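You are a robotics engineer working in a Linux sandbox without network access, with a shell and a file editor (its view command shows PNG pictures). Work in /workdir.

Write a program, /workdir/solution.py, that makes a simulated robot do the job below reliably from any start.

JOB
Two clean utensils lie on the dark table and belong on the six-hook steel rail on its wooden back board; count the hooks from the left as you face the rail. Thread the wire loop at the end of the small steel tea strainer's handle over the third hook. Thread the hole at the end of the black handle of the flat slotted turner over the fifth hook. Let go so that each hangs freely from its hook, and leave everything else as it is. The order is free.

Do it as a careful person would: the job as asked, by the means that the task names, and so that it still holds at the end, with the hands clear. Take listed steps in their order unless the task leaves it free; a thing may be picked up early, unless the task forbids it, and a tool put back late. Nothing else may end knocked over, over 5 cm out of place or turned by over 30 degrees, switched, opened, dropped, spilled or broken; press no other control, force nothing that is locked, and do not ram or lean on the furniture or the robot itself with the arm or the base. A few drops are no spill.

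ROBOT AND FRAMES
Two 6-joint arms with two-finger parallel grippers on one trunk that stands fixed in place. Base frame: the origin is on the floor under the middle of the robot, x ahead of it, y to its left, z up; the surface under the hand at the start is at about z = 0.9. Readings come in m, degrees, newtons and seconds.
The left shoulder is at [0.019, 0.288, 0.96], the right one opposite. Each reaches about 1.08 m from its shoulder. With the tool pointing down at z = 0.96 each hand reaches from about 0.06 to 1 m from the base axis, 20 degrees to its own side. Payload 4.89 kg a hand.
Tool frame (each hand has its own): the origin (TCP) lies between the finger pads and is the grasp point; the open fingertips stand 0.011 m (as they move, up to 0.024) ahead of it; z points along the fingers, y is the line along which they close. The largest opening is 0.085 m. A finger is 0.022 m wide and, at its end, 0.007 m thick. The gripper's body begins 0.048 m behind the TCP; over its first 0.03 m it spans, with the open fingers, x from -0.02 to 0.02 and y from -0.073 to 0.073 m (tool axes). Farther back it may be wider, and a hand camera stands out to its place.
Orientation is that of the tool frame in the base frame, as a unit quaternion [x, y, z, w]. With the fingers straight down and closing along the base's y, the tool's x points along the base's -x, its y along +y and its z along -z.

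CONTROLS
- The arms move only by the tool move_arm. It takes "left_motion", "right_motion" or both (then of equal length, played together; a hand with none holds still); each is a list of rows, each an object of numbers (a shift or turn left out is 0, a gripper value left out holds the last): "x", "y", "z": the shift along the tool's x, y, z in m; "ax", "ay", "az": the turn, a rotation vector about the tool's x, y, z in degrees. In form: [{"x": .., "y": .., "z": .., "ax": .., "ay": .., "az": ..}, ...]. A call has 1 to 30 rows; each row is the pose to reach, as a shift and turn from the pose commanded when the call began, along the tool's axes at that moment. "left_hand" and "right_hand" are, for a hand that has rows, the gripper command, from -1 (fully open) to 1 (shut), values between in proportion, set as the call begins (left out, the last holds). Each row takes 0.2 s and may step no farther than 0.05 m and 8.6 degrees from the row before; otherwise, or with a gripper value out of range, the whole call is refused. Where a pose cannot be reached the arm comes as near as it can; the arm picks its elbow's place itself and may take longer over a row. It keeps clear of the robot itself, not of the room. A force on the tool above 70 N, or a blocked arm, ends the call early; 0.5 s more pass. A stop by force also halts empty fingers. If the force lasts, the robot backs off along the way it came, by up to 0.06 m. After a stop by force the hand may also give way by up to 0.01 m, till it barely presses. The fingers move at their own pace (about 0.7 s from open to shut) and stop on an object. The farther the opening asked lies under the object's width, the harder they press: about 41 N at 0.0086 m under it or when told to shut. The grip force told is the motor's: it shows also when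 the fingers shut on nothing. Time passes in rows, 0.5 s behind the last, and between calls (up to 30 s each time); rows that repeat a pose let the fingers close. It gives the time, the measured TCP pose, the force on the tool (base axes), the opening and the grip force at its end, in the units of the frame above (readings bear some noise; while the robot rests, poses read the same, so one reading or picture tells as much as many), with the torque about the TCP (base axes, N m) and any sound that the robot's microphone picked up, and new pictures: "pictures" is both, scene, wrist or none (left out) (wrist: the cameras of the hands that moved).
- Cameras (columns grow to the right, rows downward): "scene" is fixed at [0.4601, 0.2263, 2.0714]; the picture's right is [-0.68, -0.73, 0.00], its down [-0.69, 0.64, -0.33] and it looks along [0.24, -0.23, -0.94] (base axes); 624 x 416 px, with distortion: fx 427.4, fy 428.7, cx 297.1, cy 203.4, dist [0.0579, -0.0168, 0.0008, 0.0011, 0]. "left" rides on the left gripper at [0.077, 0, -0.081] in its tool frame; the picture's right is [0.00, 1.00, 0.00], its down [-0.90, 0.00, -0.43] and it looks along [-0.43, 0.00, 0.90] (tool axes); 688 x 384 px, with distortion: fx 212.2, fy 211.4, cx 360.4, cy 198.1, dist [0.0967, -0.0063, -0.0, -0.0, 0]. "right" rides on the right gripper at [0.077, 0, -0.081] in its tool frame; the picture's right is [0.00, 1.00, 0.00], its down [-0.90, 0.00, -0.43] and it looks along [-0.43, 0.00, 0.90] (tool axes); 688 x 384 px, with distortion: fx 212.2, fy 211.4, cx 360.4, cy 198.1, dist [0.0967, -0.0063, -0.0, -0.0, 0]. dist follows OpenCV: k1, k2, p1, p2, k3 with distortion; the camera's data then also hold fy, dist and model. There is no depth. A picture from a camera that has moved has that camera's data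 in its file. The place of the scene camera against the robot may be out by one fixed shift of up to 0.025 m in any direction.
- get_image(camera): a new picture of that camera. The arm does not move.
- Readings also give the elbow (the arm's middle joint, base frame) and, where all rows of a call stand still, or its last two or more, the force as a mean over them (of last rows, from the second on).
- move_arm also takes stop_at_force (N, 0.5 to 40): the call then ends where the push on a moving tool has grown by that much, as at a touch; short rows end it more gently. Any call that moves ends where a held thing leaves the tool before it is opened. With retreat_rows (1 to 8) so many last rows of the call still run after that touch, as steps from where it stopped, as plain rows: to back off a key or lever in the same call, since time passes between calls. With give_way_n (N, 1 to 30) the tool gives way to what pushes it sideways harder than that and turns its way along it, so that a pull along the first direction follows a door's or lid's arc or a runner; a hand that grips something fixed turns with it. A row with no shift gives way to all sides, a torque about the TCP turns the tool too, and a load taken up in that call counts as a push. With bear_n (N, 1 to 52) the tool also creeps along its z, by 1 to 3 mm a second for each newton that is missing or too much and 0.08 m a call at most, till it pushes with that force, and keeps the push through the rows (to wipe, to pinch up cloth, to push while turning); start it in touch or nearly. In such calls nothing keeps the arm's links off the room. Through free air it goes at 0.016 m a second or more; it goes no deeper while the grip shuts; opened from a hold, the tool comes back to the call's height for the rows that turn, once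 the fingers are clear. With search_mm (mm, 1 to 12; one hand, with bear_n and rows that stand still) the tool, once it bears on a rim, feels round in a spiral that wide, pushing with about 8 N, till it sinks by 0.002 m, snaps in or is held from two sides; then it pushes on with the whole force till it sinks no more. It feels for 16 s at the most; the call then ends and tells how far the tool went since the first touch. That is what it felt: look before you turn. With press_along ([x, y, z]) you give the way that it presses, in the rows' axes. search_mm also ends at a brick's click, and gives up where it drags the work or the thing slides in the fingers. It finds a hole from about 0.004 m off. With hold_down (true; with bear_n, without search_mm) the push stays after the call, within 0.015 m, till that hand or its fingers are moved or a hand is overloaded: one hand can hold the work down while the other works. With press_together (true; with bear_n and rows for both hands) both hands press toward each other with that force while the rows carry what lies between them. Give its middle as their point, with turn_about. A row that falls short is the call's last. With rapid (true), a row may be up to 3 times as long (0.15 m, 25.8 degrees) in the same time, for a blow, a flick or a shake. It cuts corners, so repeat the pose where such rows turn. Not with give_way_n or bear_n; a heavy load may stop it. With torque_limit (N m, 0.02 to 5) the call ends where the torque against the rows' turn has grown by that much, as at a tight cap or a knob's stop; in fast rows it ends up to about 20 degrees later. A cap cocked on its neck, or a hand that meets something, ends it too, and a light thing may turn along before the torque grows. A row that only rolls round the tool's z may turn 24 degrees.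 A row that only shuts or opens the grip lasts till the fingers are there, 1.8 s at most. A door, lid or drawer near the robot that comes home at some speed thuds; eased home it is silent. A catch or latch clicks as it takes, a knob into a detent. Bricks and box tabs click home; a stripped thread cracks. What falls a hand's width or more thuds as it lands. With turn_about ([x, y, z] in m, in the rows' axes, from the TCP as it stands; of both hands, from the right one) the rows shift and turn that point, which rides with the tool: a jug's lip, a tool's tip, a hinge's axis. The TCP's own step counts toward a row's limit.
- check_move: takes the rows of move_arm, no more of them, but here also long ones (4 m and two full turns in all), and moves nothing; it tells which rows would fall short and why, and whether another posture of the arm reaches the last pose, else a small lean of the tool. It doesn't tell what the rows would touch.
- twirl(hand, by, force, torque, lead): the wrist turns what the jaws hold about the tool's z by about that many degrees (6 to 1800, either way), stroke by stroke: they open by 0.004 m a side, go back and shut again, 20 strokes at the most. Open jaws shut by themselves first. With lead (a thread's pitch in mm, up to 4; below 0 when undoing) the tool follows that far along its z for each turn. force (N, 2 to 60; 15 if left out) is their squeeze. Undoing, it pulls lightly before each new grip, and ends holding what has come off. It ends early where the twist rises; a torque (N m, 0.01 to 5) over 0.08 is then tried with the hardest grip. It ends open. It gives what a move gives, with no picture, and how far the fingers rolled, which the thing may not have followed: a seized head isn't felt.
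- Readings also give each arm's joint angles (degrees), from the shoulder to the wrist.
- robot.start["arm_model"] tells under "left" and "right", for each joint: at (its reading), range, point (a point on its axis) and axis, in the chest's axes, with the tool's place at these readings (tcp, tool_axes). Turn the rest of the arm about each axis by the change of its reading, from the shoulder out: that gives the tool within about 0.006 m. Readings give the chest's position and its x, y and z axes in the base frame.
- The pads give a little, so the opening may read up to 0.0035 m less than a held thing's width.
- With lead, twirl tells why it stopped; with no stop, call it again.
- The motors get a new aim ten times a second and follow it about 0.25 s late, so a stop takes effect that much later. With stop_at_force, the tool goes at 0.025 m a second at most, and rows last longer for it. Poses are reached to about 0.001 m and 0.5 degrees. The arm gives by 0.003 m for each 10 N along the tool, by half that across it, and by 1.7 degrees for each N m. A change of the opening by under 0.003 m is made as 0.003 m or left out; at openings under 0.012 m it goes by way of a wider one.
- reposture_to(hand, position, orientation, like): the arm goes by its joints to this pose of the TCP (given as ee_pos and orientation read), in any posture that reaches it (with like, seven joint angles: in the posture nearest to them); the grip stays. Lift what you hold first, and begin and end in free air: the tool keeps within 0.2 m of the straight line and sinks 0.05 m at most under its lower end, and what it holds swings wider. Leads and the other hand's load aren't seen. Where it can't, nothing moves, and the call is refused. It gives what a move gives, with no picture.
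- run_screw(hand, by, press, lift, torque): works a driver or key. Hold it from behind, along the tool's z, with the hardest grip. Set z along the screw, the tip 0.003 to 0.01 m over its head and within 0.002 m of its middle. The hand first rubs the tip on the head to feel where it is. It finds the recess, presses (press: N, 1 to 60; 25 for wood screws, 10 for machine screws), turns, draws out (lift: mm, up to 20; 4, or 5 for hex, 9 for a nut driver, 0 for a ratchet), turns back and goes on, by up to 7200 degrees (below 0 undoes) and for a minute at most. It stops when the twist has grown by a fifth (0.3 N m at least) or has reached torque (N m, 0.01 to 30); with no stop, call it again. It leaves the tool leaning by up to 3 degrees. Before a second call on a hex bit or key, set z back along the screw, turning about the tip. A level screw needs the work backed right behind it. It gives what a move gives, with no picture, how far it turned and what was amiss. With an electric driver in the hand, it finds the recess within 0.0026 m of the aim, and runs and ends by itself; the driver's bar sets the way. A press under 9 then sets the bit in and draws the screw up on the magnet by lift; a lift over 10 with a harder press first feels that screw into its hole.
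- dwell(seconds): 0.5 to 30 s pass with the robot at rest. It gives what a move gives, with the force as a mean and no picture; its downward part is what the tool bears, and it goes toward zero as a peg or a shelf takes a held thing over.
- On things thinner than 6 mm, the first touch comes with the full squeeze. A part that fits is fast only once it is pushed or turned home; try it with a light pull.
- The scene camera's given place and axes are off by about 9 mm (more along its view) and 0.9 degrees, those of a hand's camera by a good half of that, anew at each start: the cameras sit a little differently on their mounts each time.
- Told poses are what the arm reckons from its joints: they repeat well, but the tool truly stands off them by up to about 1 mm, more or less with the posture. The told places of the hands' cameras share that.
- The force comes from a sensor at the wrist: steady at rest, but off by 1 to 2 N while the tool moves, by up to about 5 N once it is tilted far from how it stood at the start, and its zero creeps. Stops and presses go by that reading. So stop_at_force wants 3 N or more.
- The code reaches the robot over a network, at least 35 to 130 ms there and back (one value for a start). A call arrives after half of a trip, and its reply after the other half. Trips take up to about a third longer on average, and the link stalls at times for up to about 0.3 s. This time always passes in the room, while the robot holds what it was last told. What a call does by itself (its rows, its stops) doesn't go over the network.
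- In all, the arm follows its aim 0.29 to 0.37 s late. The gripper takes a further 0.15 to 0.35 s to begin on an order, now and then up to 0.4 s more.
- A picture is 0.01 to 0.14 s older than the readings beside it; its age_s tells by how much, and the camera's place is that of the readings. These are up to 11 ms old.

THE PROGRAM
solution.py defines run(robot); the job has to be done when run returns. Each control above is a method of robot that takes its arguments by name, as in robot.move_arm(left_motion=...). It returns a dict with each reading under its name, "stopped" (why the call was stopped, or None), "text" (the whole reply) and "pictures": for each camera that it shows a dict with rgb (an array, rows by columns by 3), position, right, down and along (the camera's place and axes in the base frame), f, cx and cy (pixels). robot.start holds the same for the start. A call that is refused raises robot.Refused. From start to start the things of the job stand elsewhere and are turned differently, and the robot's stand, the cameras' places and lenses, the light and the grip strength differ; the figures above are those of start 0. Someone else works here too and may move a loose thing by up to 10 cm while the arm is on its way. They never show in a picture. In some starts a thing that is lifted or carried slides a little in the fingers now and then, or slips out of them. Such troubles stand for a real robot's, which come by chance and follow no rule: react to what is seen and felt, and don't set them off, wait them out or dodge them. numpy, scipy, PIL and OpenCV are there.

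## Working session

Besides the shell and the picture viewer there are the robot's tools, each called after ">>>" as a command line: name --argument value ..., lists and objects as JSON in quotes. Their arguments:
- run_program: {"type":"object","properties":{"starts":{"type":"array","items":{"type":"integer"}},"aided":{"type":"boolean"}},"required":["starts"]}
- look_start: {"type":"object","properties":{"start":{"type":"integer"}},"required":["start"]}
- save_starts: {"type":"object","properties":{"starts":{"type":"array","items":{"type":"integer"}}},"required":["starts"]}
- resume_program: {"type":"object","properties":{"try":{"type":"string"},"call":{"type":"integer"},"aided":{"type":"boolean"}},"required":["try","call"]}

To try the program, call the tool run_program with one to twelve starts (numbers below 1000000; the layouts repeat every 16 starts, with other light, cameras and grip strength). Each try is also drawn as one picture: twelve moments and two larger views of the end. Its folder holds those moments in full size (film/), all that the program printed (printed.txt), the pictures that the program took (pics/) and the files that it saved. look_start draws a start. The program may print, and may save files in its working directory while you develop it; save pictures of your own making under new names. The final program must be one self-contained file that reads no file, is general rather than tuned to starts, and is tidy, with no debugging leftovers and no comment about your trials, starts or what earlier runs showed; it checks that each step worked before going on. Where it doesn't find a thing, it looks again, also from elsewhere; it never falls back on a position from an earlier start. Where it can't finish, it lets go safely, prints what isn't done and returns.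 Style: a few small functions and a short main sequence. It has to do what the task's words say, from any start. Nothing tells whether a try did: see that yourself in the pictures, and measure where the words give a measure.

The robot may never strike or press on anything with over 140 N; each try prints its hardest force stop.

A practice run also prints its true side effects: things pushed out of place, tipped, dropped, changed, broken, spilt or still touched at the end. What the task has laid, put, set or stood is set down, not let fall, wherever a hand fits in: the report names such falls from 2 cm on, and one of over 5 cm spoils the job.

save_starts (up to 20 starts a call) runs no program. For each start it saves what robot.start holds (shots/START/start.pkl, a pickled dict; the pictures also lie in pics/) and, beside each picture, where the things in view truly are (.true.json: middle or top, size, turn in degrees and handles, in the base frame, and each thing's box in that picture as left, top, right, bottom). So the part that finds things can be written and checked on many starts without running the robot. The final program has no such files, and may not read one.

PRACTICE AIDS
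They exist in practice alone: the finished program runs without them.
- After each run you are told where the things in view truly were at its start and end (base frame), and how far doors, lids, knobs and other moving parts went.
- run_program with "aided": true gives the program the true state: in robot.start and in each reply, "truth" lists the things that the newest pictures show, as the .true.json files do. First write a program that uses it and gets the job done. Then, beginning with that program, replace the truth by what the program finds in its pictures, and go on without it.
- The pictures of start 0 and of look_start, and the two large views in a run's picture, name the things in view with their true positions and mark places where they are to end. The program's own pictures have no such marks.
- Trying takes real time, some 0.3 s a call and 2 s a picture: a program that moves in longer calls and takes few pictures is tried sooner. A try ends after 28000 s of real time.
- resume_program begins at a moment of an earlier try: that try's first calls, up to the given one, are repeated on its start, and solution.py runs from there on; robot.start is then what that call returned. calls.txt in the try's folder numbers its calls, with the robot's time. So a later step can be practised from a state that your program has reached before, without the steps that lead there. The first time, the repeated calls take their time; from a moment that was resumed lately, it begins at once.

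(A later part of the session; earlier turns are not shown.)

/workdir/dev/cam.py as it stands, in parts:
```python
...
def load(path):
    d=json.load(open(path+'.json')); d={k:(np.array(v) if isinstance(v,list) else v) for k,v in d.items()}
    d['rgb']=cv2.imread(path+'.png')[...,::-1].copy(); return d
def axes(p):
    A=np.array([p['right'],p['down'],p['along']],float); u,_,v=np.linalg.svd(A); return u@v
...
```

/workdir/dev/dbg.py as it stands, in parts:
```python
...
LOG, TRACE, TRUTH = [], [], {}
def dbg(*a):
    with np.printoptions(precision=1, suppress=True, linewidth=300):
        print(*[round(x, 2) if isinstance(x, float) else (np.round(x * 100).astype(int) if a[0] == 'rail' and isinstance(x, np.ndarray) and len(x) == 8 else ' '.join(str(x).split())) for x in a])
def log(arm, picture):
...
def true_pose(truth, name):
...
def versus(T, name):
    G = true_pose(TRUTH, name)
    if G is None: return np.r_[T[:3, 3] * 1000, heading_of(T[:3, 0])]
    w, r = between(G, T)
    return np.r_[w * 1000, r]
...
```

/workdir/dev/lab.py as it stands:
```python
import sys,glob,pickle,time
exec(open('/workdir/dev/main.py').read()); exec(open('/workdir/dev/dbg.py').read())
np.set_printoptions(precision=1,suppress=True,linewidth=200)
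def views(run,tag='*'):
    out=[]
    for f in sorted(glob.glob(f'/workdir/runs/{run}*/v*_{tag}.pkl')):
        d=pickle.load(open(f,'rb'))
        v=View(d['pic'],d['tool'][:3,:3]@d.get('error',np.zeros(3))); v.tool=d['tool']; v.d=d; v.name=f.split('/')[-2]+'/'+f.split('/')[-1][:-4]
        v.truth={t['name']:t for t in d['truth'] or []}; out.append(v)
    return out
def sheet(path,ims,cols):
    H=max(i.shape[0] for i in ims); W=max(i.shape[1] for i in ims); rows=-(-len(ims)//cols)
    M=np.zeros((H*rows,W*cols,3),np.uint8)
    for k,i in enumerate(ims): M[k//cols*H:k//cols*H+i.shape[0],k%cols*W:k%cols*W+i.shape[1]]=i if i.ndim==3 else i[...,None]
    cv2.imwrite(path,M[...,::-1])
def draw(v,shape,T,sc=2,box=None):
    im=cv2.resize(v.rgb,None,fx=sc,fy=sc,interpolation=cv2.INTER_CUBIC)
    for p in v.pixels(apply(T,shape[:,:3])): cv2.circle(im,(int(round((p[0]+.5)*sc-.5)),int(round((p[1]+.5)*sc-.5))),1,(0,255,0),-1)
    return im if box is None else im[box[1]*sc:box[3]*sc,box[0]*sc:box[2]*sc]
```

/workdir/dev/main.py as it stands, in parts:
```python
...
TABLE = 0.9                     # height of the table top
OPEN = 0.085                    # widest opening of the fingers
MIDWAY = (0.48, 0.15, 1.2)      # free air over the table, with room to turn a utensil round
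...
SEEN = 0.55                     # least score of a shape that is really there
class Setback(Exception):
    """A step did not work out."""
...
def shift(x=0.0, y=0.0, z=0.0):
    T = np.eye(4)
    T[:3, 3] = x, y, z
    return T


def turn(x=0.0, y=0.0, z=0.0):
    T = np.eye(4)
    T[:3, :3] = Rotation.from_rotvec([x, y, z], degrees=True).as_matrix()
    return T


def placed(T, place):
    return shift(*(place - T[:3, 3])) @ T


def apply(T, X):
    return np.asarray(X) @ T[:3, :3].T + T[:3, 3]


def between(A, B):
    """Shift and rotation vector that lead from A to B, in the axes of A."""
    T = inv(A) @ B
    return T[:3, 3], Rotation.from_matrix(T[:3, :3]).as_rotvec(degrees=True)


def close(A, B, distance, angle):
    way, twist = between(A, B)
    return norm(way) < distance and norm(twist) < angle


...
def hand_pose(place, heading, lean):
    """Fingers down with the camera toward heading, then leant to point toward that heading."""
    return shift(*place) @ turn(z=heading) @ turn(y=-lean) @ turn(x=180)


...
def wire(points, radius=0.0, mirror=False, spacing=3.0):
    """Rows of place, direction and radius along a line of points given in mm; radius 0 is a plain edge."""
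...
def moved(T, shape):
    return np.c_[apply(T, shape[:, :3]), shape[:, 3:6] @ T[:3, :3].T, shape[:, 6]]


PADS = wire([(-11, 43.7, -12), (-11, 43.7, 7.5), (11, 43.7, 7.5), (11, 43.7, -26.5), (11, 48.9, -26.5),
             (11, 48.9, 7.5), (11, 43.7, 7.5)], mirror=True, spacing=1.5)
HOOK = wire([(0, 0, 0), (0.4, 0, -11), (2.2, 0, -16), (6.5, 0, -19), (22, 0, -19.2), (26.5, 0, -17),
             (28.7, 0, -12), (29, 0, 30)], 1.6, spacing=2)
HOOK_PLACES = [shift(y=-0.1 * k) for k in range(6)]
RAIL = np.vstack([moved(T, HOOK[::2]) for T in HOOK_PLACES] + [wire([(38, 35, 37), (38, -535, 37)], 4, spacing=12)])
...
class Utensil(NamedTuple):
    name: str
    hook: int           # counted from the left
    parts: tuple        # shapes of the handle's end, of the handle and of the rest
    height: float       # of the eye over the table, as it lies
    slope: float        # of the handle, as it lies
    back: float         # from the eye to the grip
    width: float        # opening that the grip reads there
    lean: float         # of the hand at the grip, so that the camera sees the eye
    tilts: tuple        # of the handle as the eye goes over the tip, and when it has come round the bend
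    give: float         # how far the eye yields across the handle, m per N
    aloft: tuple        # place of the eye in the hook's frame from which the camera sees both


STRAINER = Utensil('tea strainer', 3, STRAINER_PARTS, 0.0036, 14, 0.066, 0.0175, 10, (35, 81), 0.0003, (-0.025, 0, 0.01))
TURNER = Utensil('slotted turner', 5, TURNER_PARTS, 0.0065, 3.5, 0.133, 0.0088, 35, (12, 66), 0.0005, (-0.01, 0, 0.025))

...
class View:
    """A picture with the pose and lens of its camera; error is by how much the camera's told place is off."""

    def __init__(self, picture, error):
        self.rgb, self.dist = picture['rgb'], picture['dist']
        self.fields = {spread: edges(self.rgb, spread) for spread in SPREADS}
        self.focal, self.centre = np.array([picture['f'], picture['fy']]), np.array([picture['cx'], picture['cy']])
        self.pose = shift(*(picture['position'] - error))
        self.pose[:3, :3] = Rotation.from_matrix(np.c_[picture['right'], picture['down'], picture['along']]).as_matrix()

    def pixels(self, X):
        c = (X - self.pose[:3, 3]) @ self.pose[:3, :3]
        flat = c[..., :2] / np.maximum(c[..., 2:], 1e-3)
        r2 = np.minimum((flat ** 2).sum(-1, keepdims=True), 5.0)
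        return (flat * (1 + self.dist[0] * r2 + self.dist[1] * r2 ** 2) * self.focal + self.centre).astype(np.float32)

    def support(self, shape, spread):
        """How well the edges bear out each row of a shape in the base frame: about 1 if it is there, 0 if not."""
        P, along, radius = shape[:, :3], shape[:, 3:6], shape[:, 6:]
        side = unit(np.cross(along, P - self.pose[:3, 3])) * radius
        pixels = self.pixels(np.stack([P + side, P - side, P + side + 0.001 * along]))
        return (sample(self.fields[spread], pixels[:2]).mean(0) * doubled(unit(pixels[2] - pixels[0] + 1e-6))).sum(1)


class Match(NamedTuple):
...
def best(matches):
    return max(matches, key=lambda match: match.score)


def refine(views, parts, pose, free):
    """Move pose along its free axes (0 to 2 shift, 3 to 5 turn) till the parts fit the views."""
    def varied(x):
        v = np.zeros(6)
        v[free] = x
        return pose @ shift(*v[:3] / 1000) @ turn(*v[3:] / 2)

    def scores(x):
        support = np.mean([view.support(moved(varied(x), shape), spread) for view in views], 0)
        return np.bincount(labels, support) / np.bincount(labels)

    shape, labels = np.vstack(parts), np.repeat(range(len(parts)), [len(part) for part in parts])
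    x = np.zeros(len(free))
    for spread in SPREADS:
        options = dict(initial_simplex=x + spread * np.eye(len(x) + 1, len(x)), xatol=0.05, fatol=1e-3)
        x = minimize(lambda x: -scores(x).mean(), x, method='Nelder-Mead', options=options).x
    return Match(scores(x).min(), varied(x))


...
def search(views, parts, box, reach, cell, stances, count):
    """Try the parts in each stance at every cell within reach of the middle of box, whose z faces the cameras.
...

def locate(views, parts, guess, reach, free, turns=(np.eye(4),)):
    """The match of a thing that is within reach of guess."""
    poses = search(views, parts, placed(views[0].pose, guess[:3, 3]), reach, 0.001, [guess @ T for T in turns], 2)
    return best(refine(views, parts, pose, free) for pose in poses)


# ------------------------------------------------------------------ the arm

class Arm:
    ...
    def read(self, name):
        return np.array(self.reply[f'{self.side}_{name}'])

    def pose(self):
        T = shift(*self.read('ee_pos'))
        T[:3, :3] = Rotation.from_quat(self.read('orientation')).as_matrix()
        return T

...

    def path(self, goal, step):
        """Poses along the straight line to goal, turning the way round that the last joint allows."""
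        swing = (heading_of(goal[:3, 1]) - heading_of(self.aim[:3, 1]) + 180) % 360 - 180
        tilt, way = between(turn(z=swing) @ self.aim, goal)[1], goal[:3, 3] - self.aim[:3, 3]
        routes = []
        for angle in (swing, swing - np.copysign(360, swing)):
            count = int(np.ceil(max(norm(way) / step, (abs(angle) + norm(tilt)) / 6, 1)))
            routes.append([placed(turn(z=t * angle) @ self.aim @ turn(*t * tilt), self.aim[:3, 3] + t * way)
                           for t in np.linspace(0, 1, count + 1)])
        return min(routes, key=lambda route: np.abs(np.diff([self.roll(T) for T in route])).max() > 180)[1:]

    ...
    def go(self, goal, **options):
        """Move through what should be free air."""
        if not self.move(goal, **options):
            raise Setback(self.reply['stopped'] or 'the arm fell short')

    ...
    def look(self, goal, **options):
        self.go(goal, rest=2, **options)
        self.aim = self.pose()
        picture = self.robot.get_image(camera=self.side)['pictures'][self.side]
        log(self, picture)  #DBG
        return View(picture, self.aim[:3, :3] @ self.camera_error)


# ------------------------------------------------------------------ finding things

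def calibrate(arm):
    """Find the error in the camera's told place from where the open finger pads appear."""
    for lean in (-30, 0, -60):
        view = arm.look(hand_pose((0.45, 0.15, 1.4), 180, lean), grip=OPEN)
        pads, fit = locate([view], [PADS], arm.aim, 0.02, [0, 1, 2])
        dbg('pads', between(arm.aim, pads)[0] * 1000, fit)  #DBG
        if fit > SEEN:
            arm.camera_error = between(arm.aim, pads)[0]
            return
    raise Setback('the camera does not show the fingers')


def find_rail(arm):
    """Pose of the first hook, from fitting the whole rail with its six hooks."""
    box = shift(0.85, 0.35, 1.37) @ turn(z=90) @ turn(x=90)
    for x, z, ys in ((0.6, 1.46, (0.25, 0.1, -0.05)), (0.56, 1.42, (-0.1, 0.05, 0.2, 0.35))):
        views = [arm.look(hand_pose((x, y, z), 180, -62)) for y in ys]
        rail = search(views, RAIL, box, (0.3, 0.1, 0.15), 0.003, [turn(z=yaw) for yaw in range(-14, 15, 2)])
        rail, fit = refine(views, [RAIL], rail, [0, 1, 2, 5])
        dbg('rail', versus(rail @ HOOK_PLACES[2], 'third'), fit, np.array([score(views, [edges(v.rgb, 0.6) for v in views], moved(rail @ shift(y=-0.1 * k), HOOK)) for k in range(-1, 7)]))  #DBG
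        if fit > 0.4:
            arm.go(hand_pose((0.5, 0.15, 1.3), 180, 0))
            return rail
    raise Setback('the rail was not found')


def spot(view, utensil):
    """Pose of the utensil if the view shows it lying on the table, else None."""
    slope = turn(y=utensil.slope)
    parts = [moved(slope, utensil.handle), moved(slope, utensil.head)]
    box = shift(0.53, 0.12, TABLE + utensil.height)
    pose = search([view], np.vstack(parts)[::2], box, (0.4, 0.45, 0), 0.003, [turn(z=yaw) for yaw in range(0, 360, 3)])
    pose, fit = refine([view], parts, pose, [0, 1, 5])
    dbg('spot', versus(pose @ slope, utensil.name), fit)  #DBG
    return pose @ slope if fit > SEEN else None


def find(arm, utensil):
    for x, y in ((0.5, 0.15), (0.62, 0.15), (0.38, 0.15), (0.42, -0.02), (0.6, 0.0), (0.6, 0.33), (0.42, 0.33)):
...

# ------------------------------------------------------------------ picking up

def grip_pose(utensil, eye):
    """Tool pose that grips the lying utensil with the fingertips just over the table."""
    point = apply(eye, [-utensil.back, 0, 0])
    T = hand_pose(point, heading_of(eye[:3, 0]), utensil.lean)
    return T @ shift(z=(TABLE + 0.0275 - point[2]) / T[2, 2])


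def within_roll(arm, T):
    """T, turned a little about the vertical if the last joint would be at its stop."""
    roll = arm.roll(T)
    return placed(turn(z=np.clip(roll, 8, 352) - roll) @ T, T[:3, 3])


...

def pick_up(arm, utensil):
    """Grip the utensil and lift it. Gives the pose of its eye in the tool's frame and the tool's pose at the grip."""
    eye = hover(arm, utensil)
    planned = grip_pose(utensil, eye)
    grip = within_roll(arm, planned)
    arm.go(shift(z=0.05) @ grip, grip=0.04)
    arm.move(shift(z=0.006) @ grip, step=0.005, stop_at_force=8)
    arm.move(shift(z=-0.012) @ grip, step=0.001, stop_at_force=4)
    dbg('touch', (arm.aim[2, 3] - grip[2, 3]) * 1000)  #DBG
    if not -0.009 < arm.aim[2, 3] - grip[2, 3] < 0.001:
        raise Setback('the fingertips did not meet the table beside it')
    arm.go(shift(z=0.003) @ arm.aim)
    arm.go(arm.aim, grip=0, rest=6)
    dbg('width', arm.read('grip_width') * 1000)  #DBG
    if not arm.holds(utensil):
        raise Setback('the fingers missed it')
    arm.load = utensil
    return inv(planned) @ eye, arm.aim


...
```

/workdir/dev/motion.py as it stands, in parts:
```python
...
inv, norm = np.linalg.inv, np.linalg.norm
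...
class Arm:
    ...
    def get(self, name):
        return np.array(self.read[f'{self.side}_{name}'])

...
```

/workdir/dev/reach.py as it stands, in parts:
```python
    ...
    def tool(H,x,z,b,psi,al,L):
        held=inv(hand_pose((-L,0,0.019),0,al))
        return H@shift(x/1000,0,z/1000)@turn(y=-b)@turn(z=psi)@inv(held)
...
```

```bash
cd /workdir/dev; python3 - <<'EOF'
s=open('main.py').read()
a=s.index("def locate("); b=s.index("# ------------------------------------------------------------------ the arm")
s=s[:a]+'''def locate(views, parts, guess, reach, free, turns=(np.eye(4),)):
    """The match of a thing that is within reach of guess."""
    poses = search(views, parts, placed(views[0].pose, guess[:3, 3]), reach, 0.001, [guess @ T for T in turns], 3)
    return best(refine(views, parts, pose, free) for pose in poses)


'''+s[b:]
s=s.replace('''    """A picture with the pose and lens of its camera; error is by how much the camera's told place is off."""

    def __init__(self, picture, error):
        self.rgb, self.dist = picture['rgb'], picture['dist']
''','''    """A picture from the hand at the pose tool; error is by how much the camera's told place is off, in its axes."""

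    def __init__(self, picture, tool, error):
        self.rgb, self.dist, self.tool = picture['rgb'], picture['dist'], tool
''').replace("self.pose = shift(*(picture['position'] - error))","self.pose = shift(*(picture['position'] - tool[:3, :3] @ error))")
s=s.replace("return View(picture, self.aim[:3, :3] @ self.camera_error)","return View(picture, self.aim, self.camera_error)")
s=s.replace('''    height: float       # of the eye over the table, as it lies
    slope: float        # of the handle, as it lies
''','''    slopes: tuple       # of the handle, as it lies face up and face down
''').replace("STRAINER_PARTS, 0.0036, 14,","STRAINER_PARTS, (14, 0),").replace("TURNER_PARTS, 0.0065, 3.5,","TURNER_PARTS, (3.5, 0),")
a=s.index("# ------------------------------------------------------------------ finding things")
s=s[:a]+'''# ------------------------------------------------------------------ finding things

def calibrate(arm):
    """Find the error in the camera's told place from where the open finger pads appear."""
    for lean in (-30, 0, -60):
        view = arm.look(hand_pose((0.45, 0.15, 1.4), 180, lean), grip=OPEN)
        pads = locate([view], [PADS], view.tool, 0.02, [0, 1, 2])
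        dbg('pads', between(arm.aim, pads.pose)[0] * 1000, pads.score)  #DBG
        if pads.score > SEEN:
            arm.camera_error = between(view.tool, pads.pose)[0]
            return
    raise Setback('the camera does not show the fingers')


def find_rail(arm):
    """Pose of the first hook, from fitting the whole rail with its six hooks."""
    box = shift(0.85, 0.35, 1.37) @ turn(z=90) @ turn(x=90)
    for x, z, ys in ((0.6, 1.46, (0.25, 0.1, -0.05)), (0.56, 1.42, (-0.1, 0.05, 0.2, 0.35))):
        views = [arm.look(hand_pose((x, y, z), 180, -62)) for y in ys]
        poses = search(views, [RAIL], box, (0.3, 0.1, 0.15), 0.003, [turn(z=yaw) for yaw in range(-14, 15, 2)], 4)
        rail = best(refine(views, [RAIL], pose, [0, 1, 2, 5]) for pose in poses)
        dbg('rail', versus(rail.pose @ HOOK_PLACES[2], 'third'), rail.score, np.array([np.mean([v.support(moved(rail.pose @ shift(y=-0.1 * k), HOOK), 0.6) for v in views]) for k in range(-1, 7)]))  #DBG
        if rail.score > 0.4:
            arm.go(hand_pose((0.5, 0.15, 1.3), 180, 0))
            return rail.pose
    raise Setback('the rail was not found')


def lying(views, utensil):
    """The best match of the utensil lying on the table, either face up, or propped on something."""
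    stances = [turn(z=yaw) @ turn(y=slope) @ turn(x=flip) for slope, flip in zip(utensil.slopes, (0, 180)) for yaw in range(0, 360, 3)]
    parts = [np.vstack(utensil.parts[:2]), utensil.parts[2]]
    poses = search(views, [part[::2] for part in parts], shift(0.55, 0.12, TABLE + 0.005), (0.4, 0.45, 0), 0.003, stances, 6)
    return best(refine(views, parts, pose, range(6)) for pose in poses)


def spot(arm, utensil, pose):
    """Look for the utensil in two pictures, taken to either side of the tool pose."""
    views = [arm.look(arm.within_roll(pose @ shift(y=side)), grip=OPEN) for side in (-0.03, 0.03)]
    match = lying(views, utensil)
    dbg('spot', versus(match.pose, utensil.name), match.score)  #DBG
    return match


def find(arm, utensil):
    """Search the table, then go over the utensil and look till it lies where it was last seen. Gives its pose."""
    for x, y in ((0.45, 0.15), (0.36, 0.02), (0.6, 0.05), (0.6, 0.28), (0.38, 0.28), (0.68, 0.12), (0.5, -0.08)):
        arm.go(arm.within_roll(hand_pose((x, y, OVERHEAD), 180, 10)))
        match = spot(arm, utensil, arm.aim)
        for _ in range(3):
            if match.score < SEEN:
                break
            above = arm.within_roll(shift(z=0.115) @ grip_pose(utensil, match.pose) @ shift(-0.05))
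            arm.go(at_height(above, OVERHEAD))
            before, match = match, spot(arm, utensil, above)
            if match.score > SEEN and close(before.pose, match.pose, 0.03, 15):
                return match.pose
            arm.go(at_height(arm.aim, OVERHEAD))
    raise Setback('it was not found on the table')


'''+s[s.index("# ------------------------------------------------------------------ picking up"):]
a=s.index("def within_roll"); b=s.index("def pick_up")
s=s[:a]+s[b:]
s=s.replace('''    def path(self, goal, step):''','''    def within_roll(self, T):
        """T, turned a little about the vertical if the last joint would be at its stop or just past it."""
        roll, now = self.roll(T), self.roll(self.aim)
        if abs(roll - now) > 340:
            roll -= np.copysign(360, roll - now)
        return placed(turn(z=np.clip(roll, 10, 350) - roll) @ T, T[:3, 3])

    def path(self, goal, step):''')
s=s.replace('''def apply(T, X):''','''def at_height(T, z):
    return shift(z=z - T[2, 3]) @ T


def apply(T, X):''')
s=s.replace("OPEN = 0.085 ","OVERHEAD = TABLE + 0.24         # height at which the hand passes over what stands there\nOPEN = 0.085 ")
open('main.py','w').write(s)
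l=open('lab.py').read()
l=l.replace("v=View(d['pic'],d['tool'][:3,:3]@d.get('error',np.zeros(3))); v.tool=d['tool'];","v=View(d['pic'],d['tool'],d.get('error',np.zeros(3)));")
l=l.replace("def views(run,tag='*'):","def views(run,tag='*',only=None):").replace("        d=pickle.load(open(f,'rb'))\n","        if only is not None and int(f.split('/')[-1][1:4]) not in only: continue\n        d=pickle.load(open(f,'rb'))\n")
open('lab.py','w').write(l)
d=open('dbg.py').read()
d=d.replace("round(x, 2) if isinstance(x, float)","round(float(x), 2) if isinstance(x, (float, np.floating))")
open('dbg.py','w').write(d)
EOF
cat > t5.py <<'EOF'
from lab import *
vs=views('019',only=[5,6,10,11])+views('020_start1',only=[5,6,7,8,9,10,11,12,15,16,17,18,19,32,33,34,38,39,40,41,42,43])+views('020_start2',only=[5,6,7,8])+views('020_start3',only=[5,6,12,13,14])+views('020_start4',only=[5,6,7,8,12,13])
for v in vs:
    for u in (STRAINER,TURNER):
        TRUTH.clear(); TRUTH.update(v.truth); G=true_pose(TRUTH,u.name)
        vis=0
        if G is not None and G[2,3]<1:
            p=v.pixels(apply(G,np.vstack(u.parts)[:,:3])); du=abs(p[:,0]-355)
            vis=((p[:,0]>0)&(p[:,0]<688)&(p[:,1]>0)&(p[:,1]<360)&~((du>80)&(p[:,1]>230+0.6*(du-100)))).mean()
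        t=time.process_time(); m=lying([v],u)
        dbg(v.name,u.name[:3],'vis',float(vis),m.score,versus(m.pose,u.name).round().astype(int),time.process_time()-t)
EOF
python3 t5.py | sort -k2,2 -k4,4n -k5,5n | sed 's/020_start//'
```

```text
1/v008_hover slo vis 0.0 0.46 [-101 197 -14 -55 28 -32] 2.16
3/v006_hover slo vis 0.33 0.3 [-327 -339 -27 -1 7 167] 2.37
1/v041_find slo vis 0.39 0.54 [-335 86 -140 -58 67 -77] 2.45
019_start0/v006_hover slo vis 0.41 0.27 [ -1 -316 -10 3 4 -7] 1.99
1/v010_find slo vis 0.41 0.95 [-868 -388 -366 6 142 52] 2.37
1/v006_find slo vis 0.41 1.29 [-1611 -974 -1483 78 135 72] 2.25
1/v040_find slo vis 0.43 0.95 [-342 -631 -397 35 -72 17] 2.67
1/v017_find slo vis 0.44 0.87 [-568 161 -136 -73 -28 40] 2.17
1/v034_hover slo vis 0.46 0.4 [-495 -122 -216 10 1 49] 2.32
1/v018_find slo vis 0.46 1.24 [-1304 -632 -903 63 139 67] 2.38
1/v033_find slo vis 0.47 0.77 [ 146 129 -100 143 -27 -20] 2.5
1/v039_find slo vis 0.47 0.92 [-119 331 -87 -4 -151 33] 2.52
4/v008_hover slo vis 0.5 0.36 [ -62 -352 -122 11 29 0] 2.47
1/v038_find slo vis 0.5 0.59 [-100 -120 -71 4 113 106] 2.45
1/v032_find slo vis 0.5 0.61 [ -85 -134 -89 2 113 105] 2.39
2/v006_hover slo vis 0.52 0.31 [ 190 -308 25 -68 4 -14] 2.4
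019_start0/v011_hover slo vis 0.67 0.86 [ 493 119 -314 -20 37 -63] 2.03
1/v043_hover slo vis 0.68 0.38 [-220 -169 -67 25 -7 -143] 2.3
3/v012_find slo vis 0.71 0.27 [-427 146 -218 -3 14 -57] 2.37
3/v005_find slo vis 0.71 0.44 [ 275 261 -307 -52 98 140] 2.45
2/v008_hover slo vis 0.73 0.82 [-2 1 3 0 -2 1] 2.33
4/v013_hover slo vis 0.73 0.85 [ 1 0 -15 0 3 0] 2.4
3/v014_hover slo vis 0.73 0.86 [-1 1 3 0 -1 1] 2.44
4/v007_find slo vis 0.77 0.43 [-261 -383 -52 -5 62 -153] 2.41
1/v005_find slo vis 0.77 1.24 [-1847 122 -1183 80 -59 59] 2.11
1/v009_find slo vis 0.78 0.6 [-670 58 -119 95 -7 -6] 2.09
1/v012_hover slo vis 0.81 0.8 [-4 2 7 1 -1 1] 2.25
1/v016_find slo vis 0.82 0.6 [-678 232 -162 88 -8 -2] 2.19
019_start0/v005_find slo vis 0.83 0.95 [-1 -4 2 5 -1 0] 2.03
019_start0/v010_find slo vis 0.84 0.94 [-2 -5 5 3 -2 -1] 2.02
1/v019_find slo vis 0.99 1.2 [-3 1 8 1 -1 0] 2.27
1/v015_find slo vis 1.0 0.76 [ -4 2 4 147 1 11] 2.25
1/v011_find slo vis 1.0 0.82 [-2 2 4 -5 -1 0] 2.02
1/v007_find slo vis 1.0 0.86 [-2 2 6 -5 -1 0] 2.28
1/v042_find slo vis 1.0 1.04 [ -8 -147 -226 -14 83 -123] 2.47
2/v005_find slo vis 1.0 1.13 [ 2 0 6 2 -1 0] 2.47
4/v005_find slo vis 1.0 1.14 [ 0 -1 4 4 -1 0] 2.43
2/v007_find slo vis 1.0 1.15 [ 2 0 7 2 -2 0] 2.39
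4/v012_find slo vis 1.0 1.18 [ 0 -1 5 5 -2 0] 2.4
3/v013_find slo vis 1.0 1.19 [-1 3 3 3 -1 1] 2.39
4/v006_find slo vis 1.0 1.19 [ 0 1 5 1 -2 0] 2.45
019_start0/v011_hover tea vis 0.0 0.3 [-504 -7 270 71 -74 -64] 1.41
3/v014_hover tea vis 0.0 0.3 [-446 -114 226 84 -30 -60] 1.63
1/v043_hover tea vis 0.0 0.37 [-469 -192 26 99 -96 -86] 1.67
1/v042_find tea vis 0.0 0.41 [-492 76 -85 42 99 -20] 1.72
4/v006_find tea vis 0.0 0.48 [ 162 559 31 -154 -88 -8] 1.61
1/v039_find tea vis 0.0 0.52 [-415 126 -94 129 17 -123] 1.64
1/v006_find tea vis 0.0 0.53 [ 395 -240 117 -74 46 -45] 1.52
1/v040_find tea vis 0.0 0.55 [-795 393 -106 -29 -69 -110] 1.7
1/v038_find tea vis 0.0 0.57 [-541 298 -87 -31 -46 -64] 1.67
4/v012_find tea vis 0.0 0.6 [-516 -105 186 -68 -3 -149] 1.71
2/v008_hover tea vis 0.0 0.76 [ -86 278 -109 87 -45 -10] 1.63
3/v012_find tea vis 0.0 0.76 [-511 -16 215 -76 127 -12] 1.74
1/v041_find tea vis 0.0 0.77 [-669 177 19 -26 -64 -107] 1.69
019_start0/v010_find tea vis 0.0 0.97 [-464 -398 207 -37 -87 -23] 1.4
3/v013_find tea vis 0.0 1.01 [-529 -260 177 91 -43 101] 1.6
4/v013_hover tea vis 0.0 1.1 [-548 -271 128 54 54 -5] 1.57
1/v012_hover tea vis 0.25 0.46 [131 34 -55 -35 37 46] 1.54
1/v005_find tea vis 0.51 0.56 [ 232 -116 23 -71 17 163] 1.51
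4/v005_find tea vis 0.81 1.22 [322 495 -18 63 38 36] 1.74
1/v016_find tea vis 0.86 0.53 [ -4 119 22 -164 -40 20] 1.44
1/v019_find tea vis 0.97 0.83 [ 31 138 -38 56 62 10] 1.63
1/v018_find tea vis 1.0 0.44 [ 297 -410 71 156 -87 9] 1.51
1/v015_find tea vis 1.0 0.57 [-39 53 -75 127 46 -32] 1.67
3/v006_hover tea vis 1.0 0.67 [ -5 0 3 176 0 25] 1.64
1/v034_hover tea vis 1.0 0.72 [ -5 2 6 177 1 24] 1.6
1/v008_hover tea vis 1.0 0.73 [ -3 2 2 177 0 20] 1.48
1/v009_find tea vis 1.0 0.76 [ 148 -154 -36 26 99 106] 1.39
1/v010_find tea vis 1.0 0.79 [ -3 -1 4 -166 -1 -2] 1.59
1/v017_find tea vis 1.0 0.79 [-6 -2 5 1 1 1] 1.47
2/v007_find tea vis 1.0 0.83 [ 8 -3 -5 -5 -3 2] 1.81
2/v005_find tea vis 1.0 0.84 [ 4 -1 -2 -6 -2 1] 1.7
1/v007_find tea vis 1.0 0.88 [ 0 7 21 -2 -4 2] 1.61
1/v011_find tea vis 1.0 0.89 [ 221 -83 -121 17 85 95] 1.58
3/v005_find tea vis 1.0 0.91 [ 0 -2 0 1 0 0] 1.63
1/v032_find tea vis 1.0 0.93 [-186 -345 -59 86 -93 -74] 1.64
1/v033_find tea vis 1.0 0.96 [ -3 -1 4 -171 -1 0] 1.55
4/v008_hover tea vis 1.0 0.97 [ -1 2 -1 -176 0 1] 1.65
019_start0/v005_find tea vis 1.0 0.98 [-1 -2 1 1 1 0] 1.46
019_start0/v006_hover tea vis 1.0 1.03 [0 0 0 0 0 0] 1.47
2/v006_hover tea vis 1.0 1.04 [ -1 1 -2 -179 0 3] 1.66
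4/v007_find tea vis 1.0 1.04 [1 1 0 3 2 0] 1.79
```

```bash
cd /workdir/dev; python3 - <<'EOF'
s=open('main.py').read()
s=s.replace("x = minimize(lambda x: -scores(x).mean(), x, method","x = minimize(lambda x: 4e-5 * x @ x - scores(x).mean(), x, method")
open('main.py','w').write(s)
EOF
python3 t5.py | sort -k2,2 -k4,4n -k5,5n | sed 's/020_start//' | awk '{NF--; print}' | paste - - | column -t -s $'\t'
```

```text
bash: column: command not found
```

```bash
cd /workdir/dev; python3 t5.py > /tmp/t5.txt; sort -k2,2 -k4,4n -k5,5n /tmp/t5.txt | sed 's/020_start//; s/019_start//; s/ vis//' | awk '{NF--; print}' | paste - - 
```

```text
1/v008_hover slo 0.0 0.28 [-236 373 -20 3 -14 -158]	3/v006_hover slo 0.33 0.34 [-330 -337 -25 -4 -1 168]
1/v041_find slo 0.39 0.32 [-190 -260 -51 36 158 4]	0/v006_hover slo 0.41 0.27 [ -7 -311 -3 3 2 -5]
1/v010_find slo 0.41 0.58 [-723 -157 -50 29 147 48]	1/v006_find slo 0.41 0.76 [-506 -347 -41 44 -19 -31]
1/v040_find slo 0.43 0.42 [-471 154 -132 12 -10 -89]	1/v017_find slo 0.44 0.35 [-836 -74 -62 54 166 1]
1/v034_hover slo 0.46 0.34 [-490 -87 -147 1 -12 51]	1/v018_find slo 0.46 0.76 [-624 -261 -57 59 141 64]
1/v039_find slo 0.47 0.57 [ 13 -44 -15 0 -2 -8]	1/v033_find slo 0.47 0.58 [ 9 70 -4 146 -50 -11]
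4/v008_hover slo 0.5 0.35 [ -55 -305 -19 -153 -23 3]	1/v038_find slo 0.5 0.37 [-384 178 -116 -116 116 -14]
1/v032_find slo 0.5 0.41 [-380 163 -114 -117 112 -17]	2/v006_hover slo 0.52 0.27 [ 313 -369 15 172 -36 9]
0/v011_hover slo 0.67 0.57 [-1 -1 6 0 -2 0]	1/v043_hover slo 0.68 0.38 [-220 -169 -67 25 -7 -143]
3/v012_find slo 0.71 0.29 [ 7 14 -17 -50 165 0]	3/v005_find slo 0.71 0.3 [ 3 13 -16 -50 166 3]
2/v008_hover slo 0.73 0.82 [-2 1 3 0 -2 1]	4/v013_hover slo 0.73 0.84 [-1 0 4 2 -2 0]
3/v014_hover slo 0.73 0.87 [ 0 1 2 1 -1 1]	4/v007_find slo 0.77 0.33 [ -91 -319 -12 -35 174 1]
1/v005_find slo 0.77 0.45 [-307 -233 -19 -7 -6 102]	1/v009_find slo 0.78 0.39 [-307 -225 -15 -4 -1 102]
1/v012_hover slo 0.81 0.81 [-3 2 6 0 -1 1]	1/v016_find slo 0.82 0.57 [-3 -3 -3 0 2 -2]
0/v005_find slo 0.83 0.91 [-1 -4 2 2 -1 -1]	0/v010_find slo 0.84 0.94 [-2 -5 4 4 -1 -1]
1/v019_find slo 0.99 1.19 [-3 1 8 2 -1 0]	1/v042_find slo 1.0 0.53 [ 5 4 -3 -7 -5 -1]
1/v015_find slo 1.0 0.69 [ 0 -9 -17 1 5 -2]	1/v011_find slo 1.0 0.8 [-2 2 3 -4 0 0]
1/v007_find slo 1.0 0.85 [-3 2 7 -5 -1 0]	2/v005_find slo 1.0 1.13 [ 2 0 5 2 -1 0]
2/v007_find slo 1.0 1.13 [ 2 0 5 1 -1 0]	4/v005_find slo 1.0 1.15 [ 0 -1 5 3 -2 0]
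3/v013_find slo 1.0 1.18 [-1 3 2 3 -1 1]	4/v012_find slo 1.0 1.18 [ 0 -1 6 5 -2 0]
4/v006_find slo 1.0 1.22 [ 1 1 4 178 0 10]	0/v011_hover tea 0.0 0.28 [-455 -120 -3 94 -59 -82]
1/v043_hover tea 0.0 0.31 [-451 -175 -60 -85 -64 79]	4/v013_hover tea 0.0 0.32 [-488 11 276 42 -93 -45]
3/v014_hover tea 0.0 0.33 [-486 -18 238 74 -72 -80]	1/v042_find tea 0.0 0.35 [-444 50 4 -121 -20 116]
2/v008_hover tea 0.0 0.35 [-199 341 -60 -160 57 -11]	3/v013_find tea 0.0 0.37 [-469 295 60 21 -87 -38]
1/v041_find tea 0.0 0.45 [-462 315 -13 -103 -53 100]	1/v038_find tea 0.0 0.46 [-455 -162 38 96 -38 -83]
4/v006_find tea 0.0 0.46 [160 556 34 153 86 14]	4/v012_find tea 0.0 0.48 [-479 -81 202 -105 -5 -144]
1/v006_find tea 0.0 0.51 [563 42 156 177 -10 23]	3/v012_find tea 0.0 0.52 [-461 -121 96 -27 -89 13]
1/v039_find tea 0.0 0.53 [-435 130 -116 -132 -13 119]	1/v040_find tea 0.0 0.58 [-474 -50 141 26 -92 -17]
0/v010_find tea 0.0 0.64 [-478 -424 148 -31 -90 -29]	1/v012_hover tea 0.25 0.39 [ 41 154 7 156 73 12]
1/v005_find tea 0.51 0.49 [222 -98 49 -41 2 163]	4/v005_find tea 0.81 0.47 [133 319 28 18 -1 -69]
1/v016_find tea 0.86 0.48 [ -22 -111 -9 -158 69 -20]	1/v019_find tea 0.97 0.42 [ -61 73 -14 -163 -69 -31]
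1/v015_find tea 1.0 0.43 [ 34 154 17 -158 -74 0]	1/v018_find tea 1.0 0.44 [ 298 -412 71 -152 84 -15]
1/v011_find tea 1.0 0.45 [ 42 150 18 163 68 3]	1/v009_find tea 1.0 0.52 [-236 -133 -66 -27 5 112]
3/v006_hover tea 1.0 0.66 [ -5 0 2 -177 0 -25]	4/v008_hover tea 1.0 0.68 [ -4 2 4 178 0 25]
1/v032_find tea 1.0 0.71 [ 1 1 -1 179 2 9]	1/v034_hover tea 1.0 0.72 [ -5 2 5 178 0 24]
1/v008_hover tea 1.0 0.74 [ -3 2 2 178 0 20]	1/v010_find tea 1.0 0.79 [ -3 -1 2 -173 0 -2]
1/v017_find tea 1.0 0.79 [-6 -2 5 1 1 1]	2/v005_find tea 1.0 0.86 [ 2 1 1 -4 -1 0]
2/v007_find tea 1.0 0.86 [ 3 0 -1 -5 -2 1]	1/v007_find tea 1.0 0.87 [ -3 -2 5 176 0 1]
3/v005_find tea 1.0 0.91 [ 0 -2 0 1 0 0]	1/v033_find tea 1.0 0.97 [ -3 -2 5 -177 -1 0]
0/v005_find tea 1.0 0.98 [-2 -2 2 1 2 0]	0/v006_hover tea 1.0 1.03 [0 0 0 0 1 0]
2/v006_hover tea 1.0 1.04 [ -2 1 -1 -178 0 2]	4/v007_find tea 1.0 1.04 [1 1 1 2 1 0]
```

```bash
cd /workdir/dev; python3 - <<'EOF'
from lab import *
vs=views('019',only=[5])+views('020_start1',only=[5])+views('020_start2',only=[8])+views('020_start3',only=[5])
v=vs[2]
px=np.array([(290,243),(290,278),(248,348),(246,372),(355,372),(262,243),(205,297),(183,326),(115,326),(0,372)],float)
K=np.array([[v.focal[0],0,v.centre[0]],[0,v.focal[1],v.centre[1]],[0,0,1]])
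n=cv2.undistortPoints(px[:,None],K,np.array(v.dist))[:,0]
C=inv(v.tool)@v.pose
for p,q in zip(px,n):
    d=C[:3,:3]@np.r_[q,1]; t=(0.012-C[0,3])/d[0]; print(p,(C[:3,3]+t*d)*1000)
H=np.array([(12,0,-55),(12,38,-55),(12,38,-48),(12,33,-10),(12,38,14),(12,53,14),(12,61,-25),(12,63,-39),(12,86,-39),(12,110,-55),(12,110,-70),(12,0,-70)])/1000
ims=[]
for v in vs:
    im=v.rgb.copy()
    for s in (1,-1): cv2.polylines(im,[v.pixels(apply(v.tool,H*[1,s,1])).round().astype(np.int32)],True,(0,255,0))
    ims.append(im)
sheet('/workdir/view/a.png',ims,2)
EOF
```

```text
[290. 243.] [ 12.  -38.2   9.1]
[290. 278.] [ 12.  -31.6 -12.8]
[248. 348.] [ 12.  -35.4 -37.1]
[246. 372.] [ 12.  -33.1 -42.6]
[355. 372.] [ 12.   -5.6 -43.4]
[262. 243.] [ 12.  -51.5   9.5]
[205. 297.] [ 12. -58. -20.]
[183. 326.] [ 12.  -57.6 -29.9]
[115. 326.] [ 12.  -76.8 -28.5]
[  0. 372.] [ 12.  -91.3 -38.2]
```

View /workdir/view/a.png

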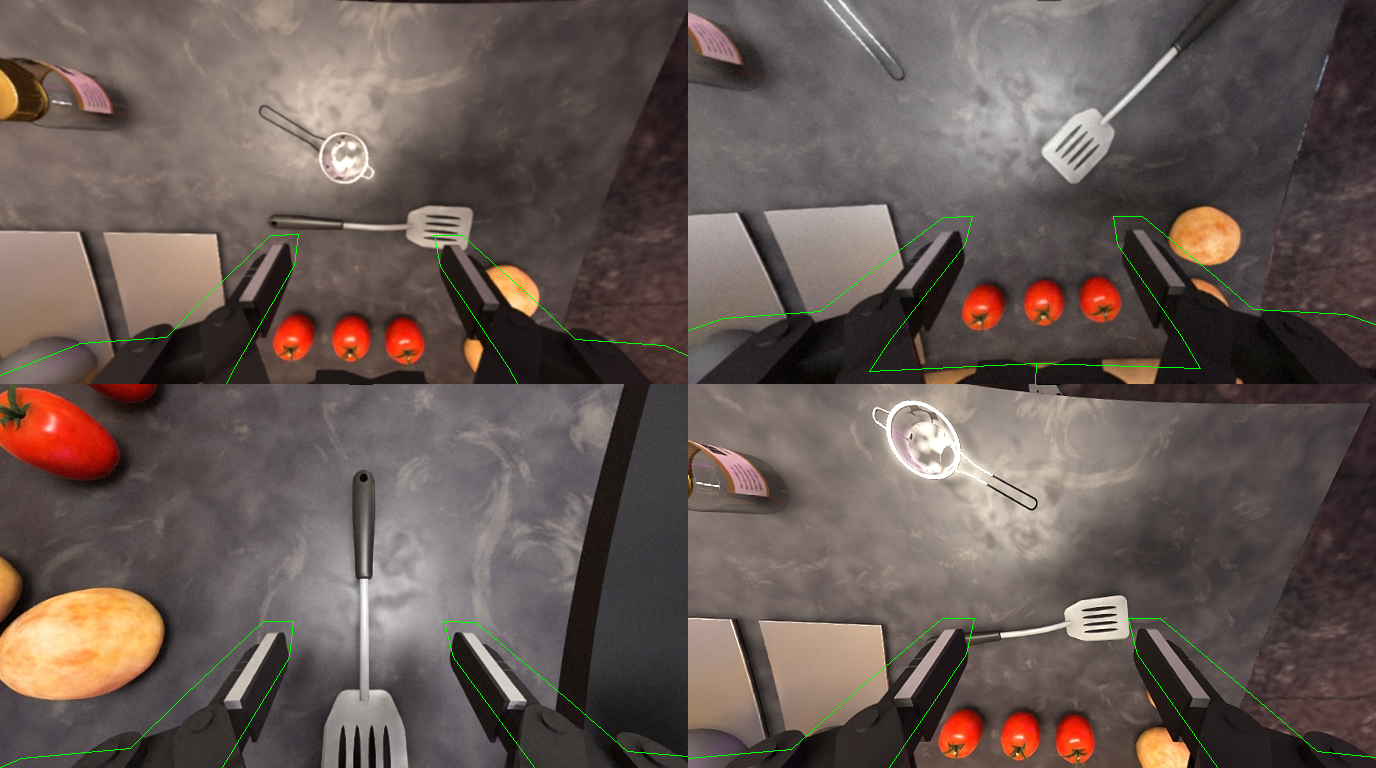

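```bash
cd /workdir/dev; python3 - <<'EOF'
from lab import *
vs=views('019','calibrate')+views('020','calibrate')
ims=[]
for v in vs:
    m=locate([v],[PADS],v.tool,0.02,[0,1,2]); m6=refine([v],[PADS],m.pose,range(6))
    dbg(v.name,between(v.tool,m.pose)[0]*1000,m.score,np.hstack(between(v.tool,m6.pose))*[1000,1000,1000,1,1,1],m6.score,v.d['w'],v.focal,v.centre)
    ims.append(draw(v,PADS,m.pose,3,(200,210,540,335)))
sheet('/workdir/view/a.png',ims[:4],1)
EOF
```

```text
019_start0/v001_calibrate [-6.6 2.2 3.4] 0.91 [-6.7 2.4 2.9 -0.2 -0.4 0.4] 0.93 0.09 [212.2 211.4] [360.4 198.1]
020_start1/v001_calibrate [ 4.6 -3.5 4. ] 0.9 [ 4. -3.5 4.4 0.7 -2.7 0.1] 0.95 0.09 [212.2 211.4] [360.4 198.1]
020_start2/v001_calibrate [-1.4 3.8 -6.2] 0.89 [-1.9 3. -3.3 1.2 -1.6 -1.3] 0.89 0.09 [212.2 211.4] [360.4 198.1]
020_start3/v001_calibrate [ 1.9 0.5 -8.2] 0.91 [ 1.3 0.3 -2.4 -0.4 -1.7 -0.8] 0.93 0.09 [212.2 211.4] [360.4 198.1]
020_start4/v001_calibrate [ 1.3 -1.1 -6.6] 0.91 [ 1.2 -1.1 -6.7 0.6 -0.4 0.4] 0.92 0.09 [212.2 211.4] [360.4 198.1]
```

View /workdir/view/a.png

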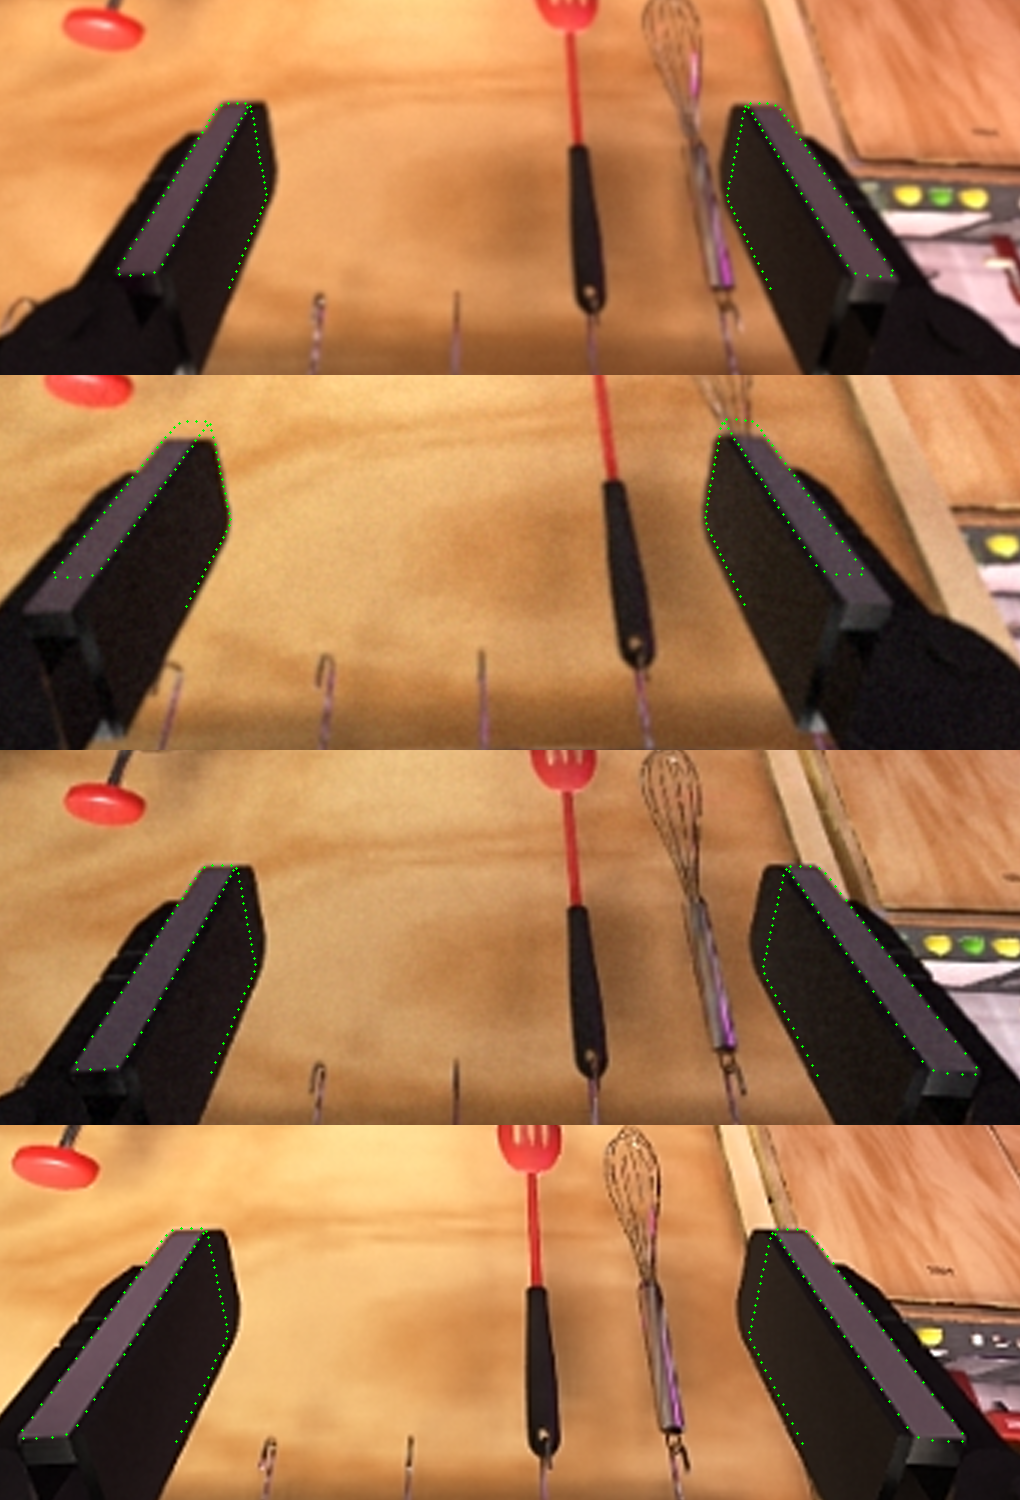

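```bash
cd /workdir/dev; python3 - <<'EOF'
from lab import *
vs=views('019','calibrate')+views('020','calibrate')
def model(p):
    yi,zt,zc,yo,yg,zb,xc=p
    tip=wire([(11,yo,7.5),(11,yi,zc),(xc,yi,zt),(-xc,yi,zt),(-11,yi,zc)],mirror=True,spacing=1)
    side=np.r_[wire([(11,yg,7),(11,yg,zb),(11,yo,zb),(11,yo,7)],mirror=True,spacing=1.5),wire([(-11,yi,6),(-11,yi,-14)],mirror=True,spacing=1.5)]
    return [tip,side]
p=np.array([41.8,9.5,7.5,48.9,43.7,-26.5,5])
poses=[v.tool@shift(*np.array(e)/1000) for v,e in zip(vs,[(-6.6,2.2,3.4),(4.6,-3.5,-0.7),(-1.4,3.8,-6.2),(1.9,.5,-8.2),(1.3,-1.1,-6.6)])]
for it in range(3):
    p=minimize(lambda p:-np.mean([v.support(moved(T,q),0.6).mean() for v,T in zip(vs,poses) for q in model(p)]),p,method='Nelder-Mead',options=dict(initial_simplex=p+0.5*np.eye(8,7),xatol=.02,fatol=1e-4)).x
    ms=[locate([v],model(p),v.tool,0.02,[0,1,2]) for v in vs]; poses=[m.pose for m in ms]
    dbg(p,*[x for v,m in zip(vs,ms) for x in (between(v.tool,m.pose)[0]*1000,m.score)])
sheet('/workdir/view/a.png',[draw(v,np.vstack(model(p)),T,5,(200,215,310,325)) for v,T in zip(vs,poses)][:3],3)
for f in sorted(glob.glob('/workdir/shots/*/start.pkl')):
    d=pickle.load(open(f,'rb')); out=[]
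    for side in ('left','right'):
        T=shift(*d[side+'_ee_pos']); T[:3,:3]=Rotation.from_quat(d[side+'_orientation']).as_matrix()
        v=View(d['pictures'][side],T,np.zeros(3)); m=locate([v],model(p),T,0.02,[0,1,2]); o=locate([v],[PADS],T,0.02,[0,1,2])
        out+=[between(T,m.pose)[0]*1000,m.score,'old-new',between(m.pose,o.pose)[0]*1000,'|']
    dbg(f.split('/')[-2],*out)
EOF
```

```text
Traceback (most recent call last):
  File "<stdin>", line 13, in <module>
  File "<string>", line 7, in dbg
ValueError: The truth value of an array with more than one element is ambiguous. Use a.any() or a.all()
```

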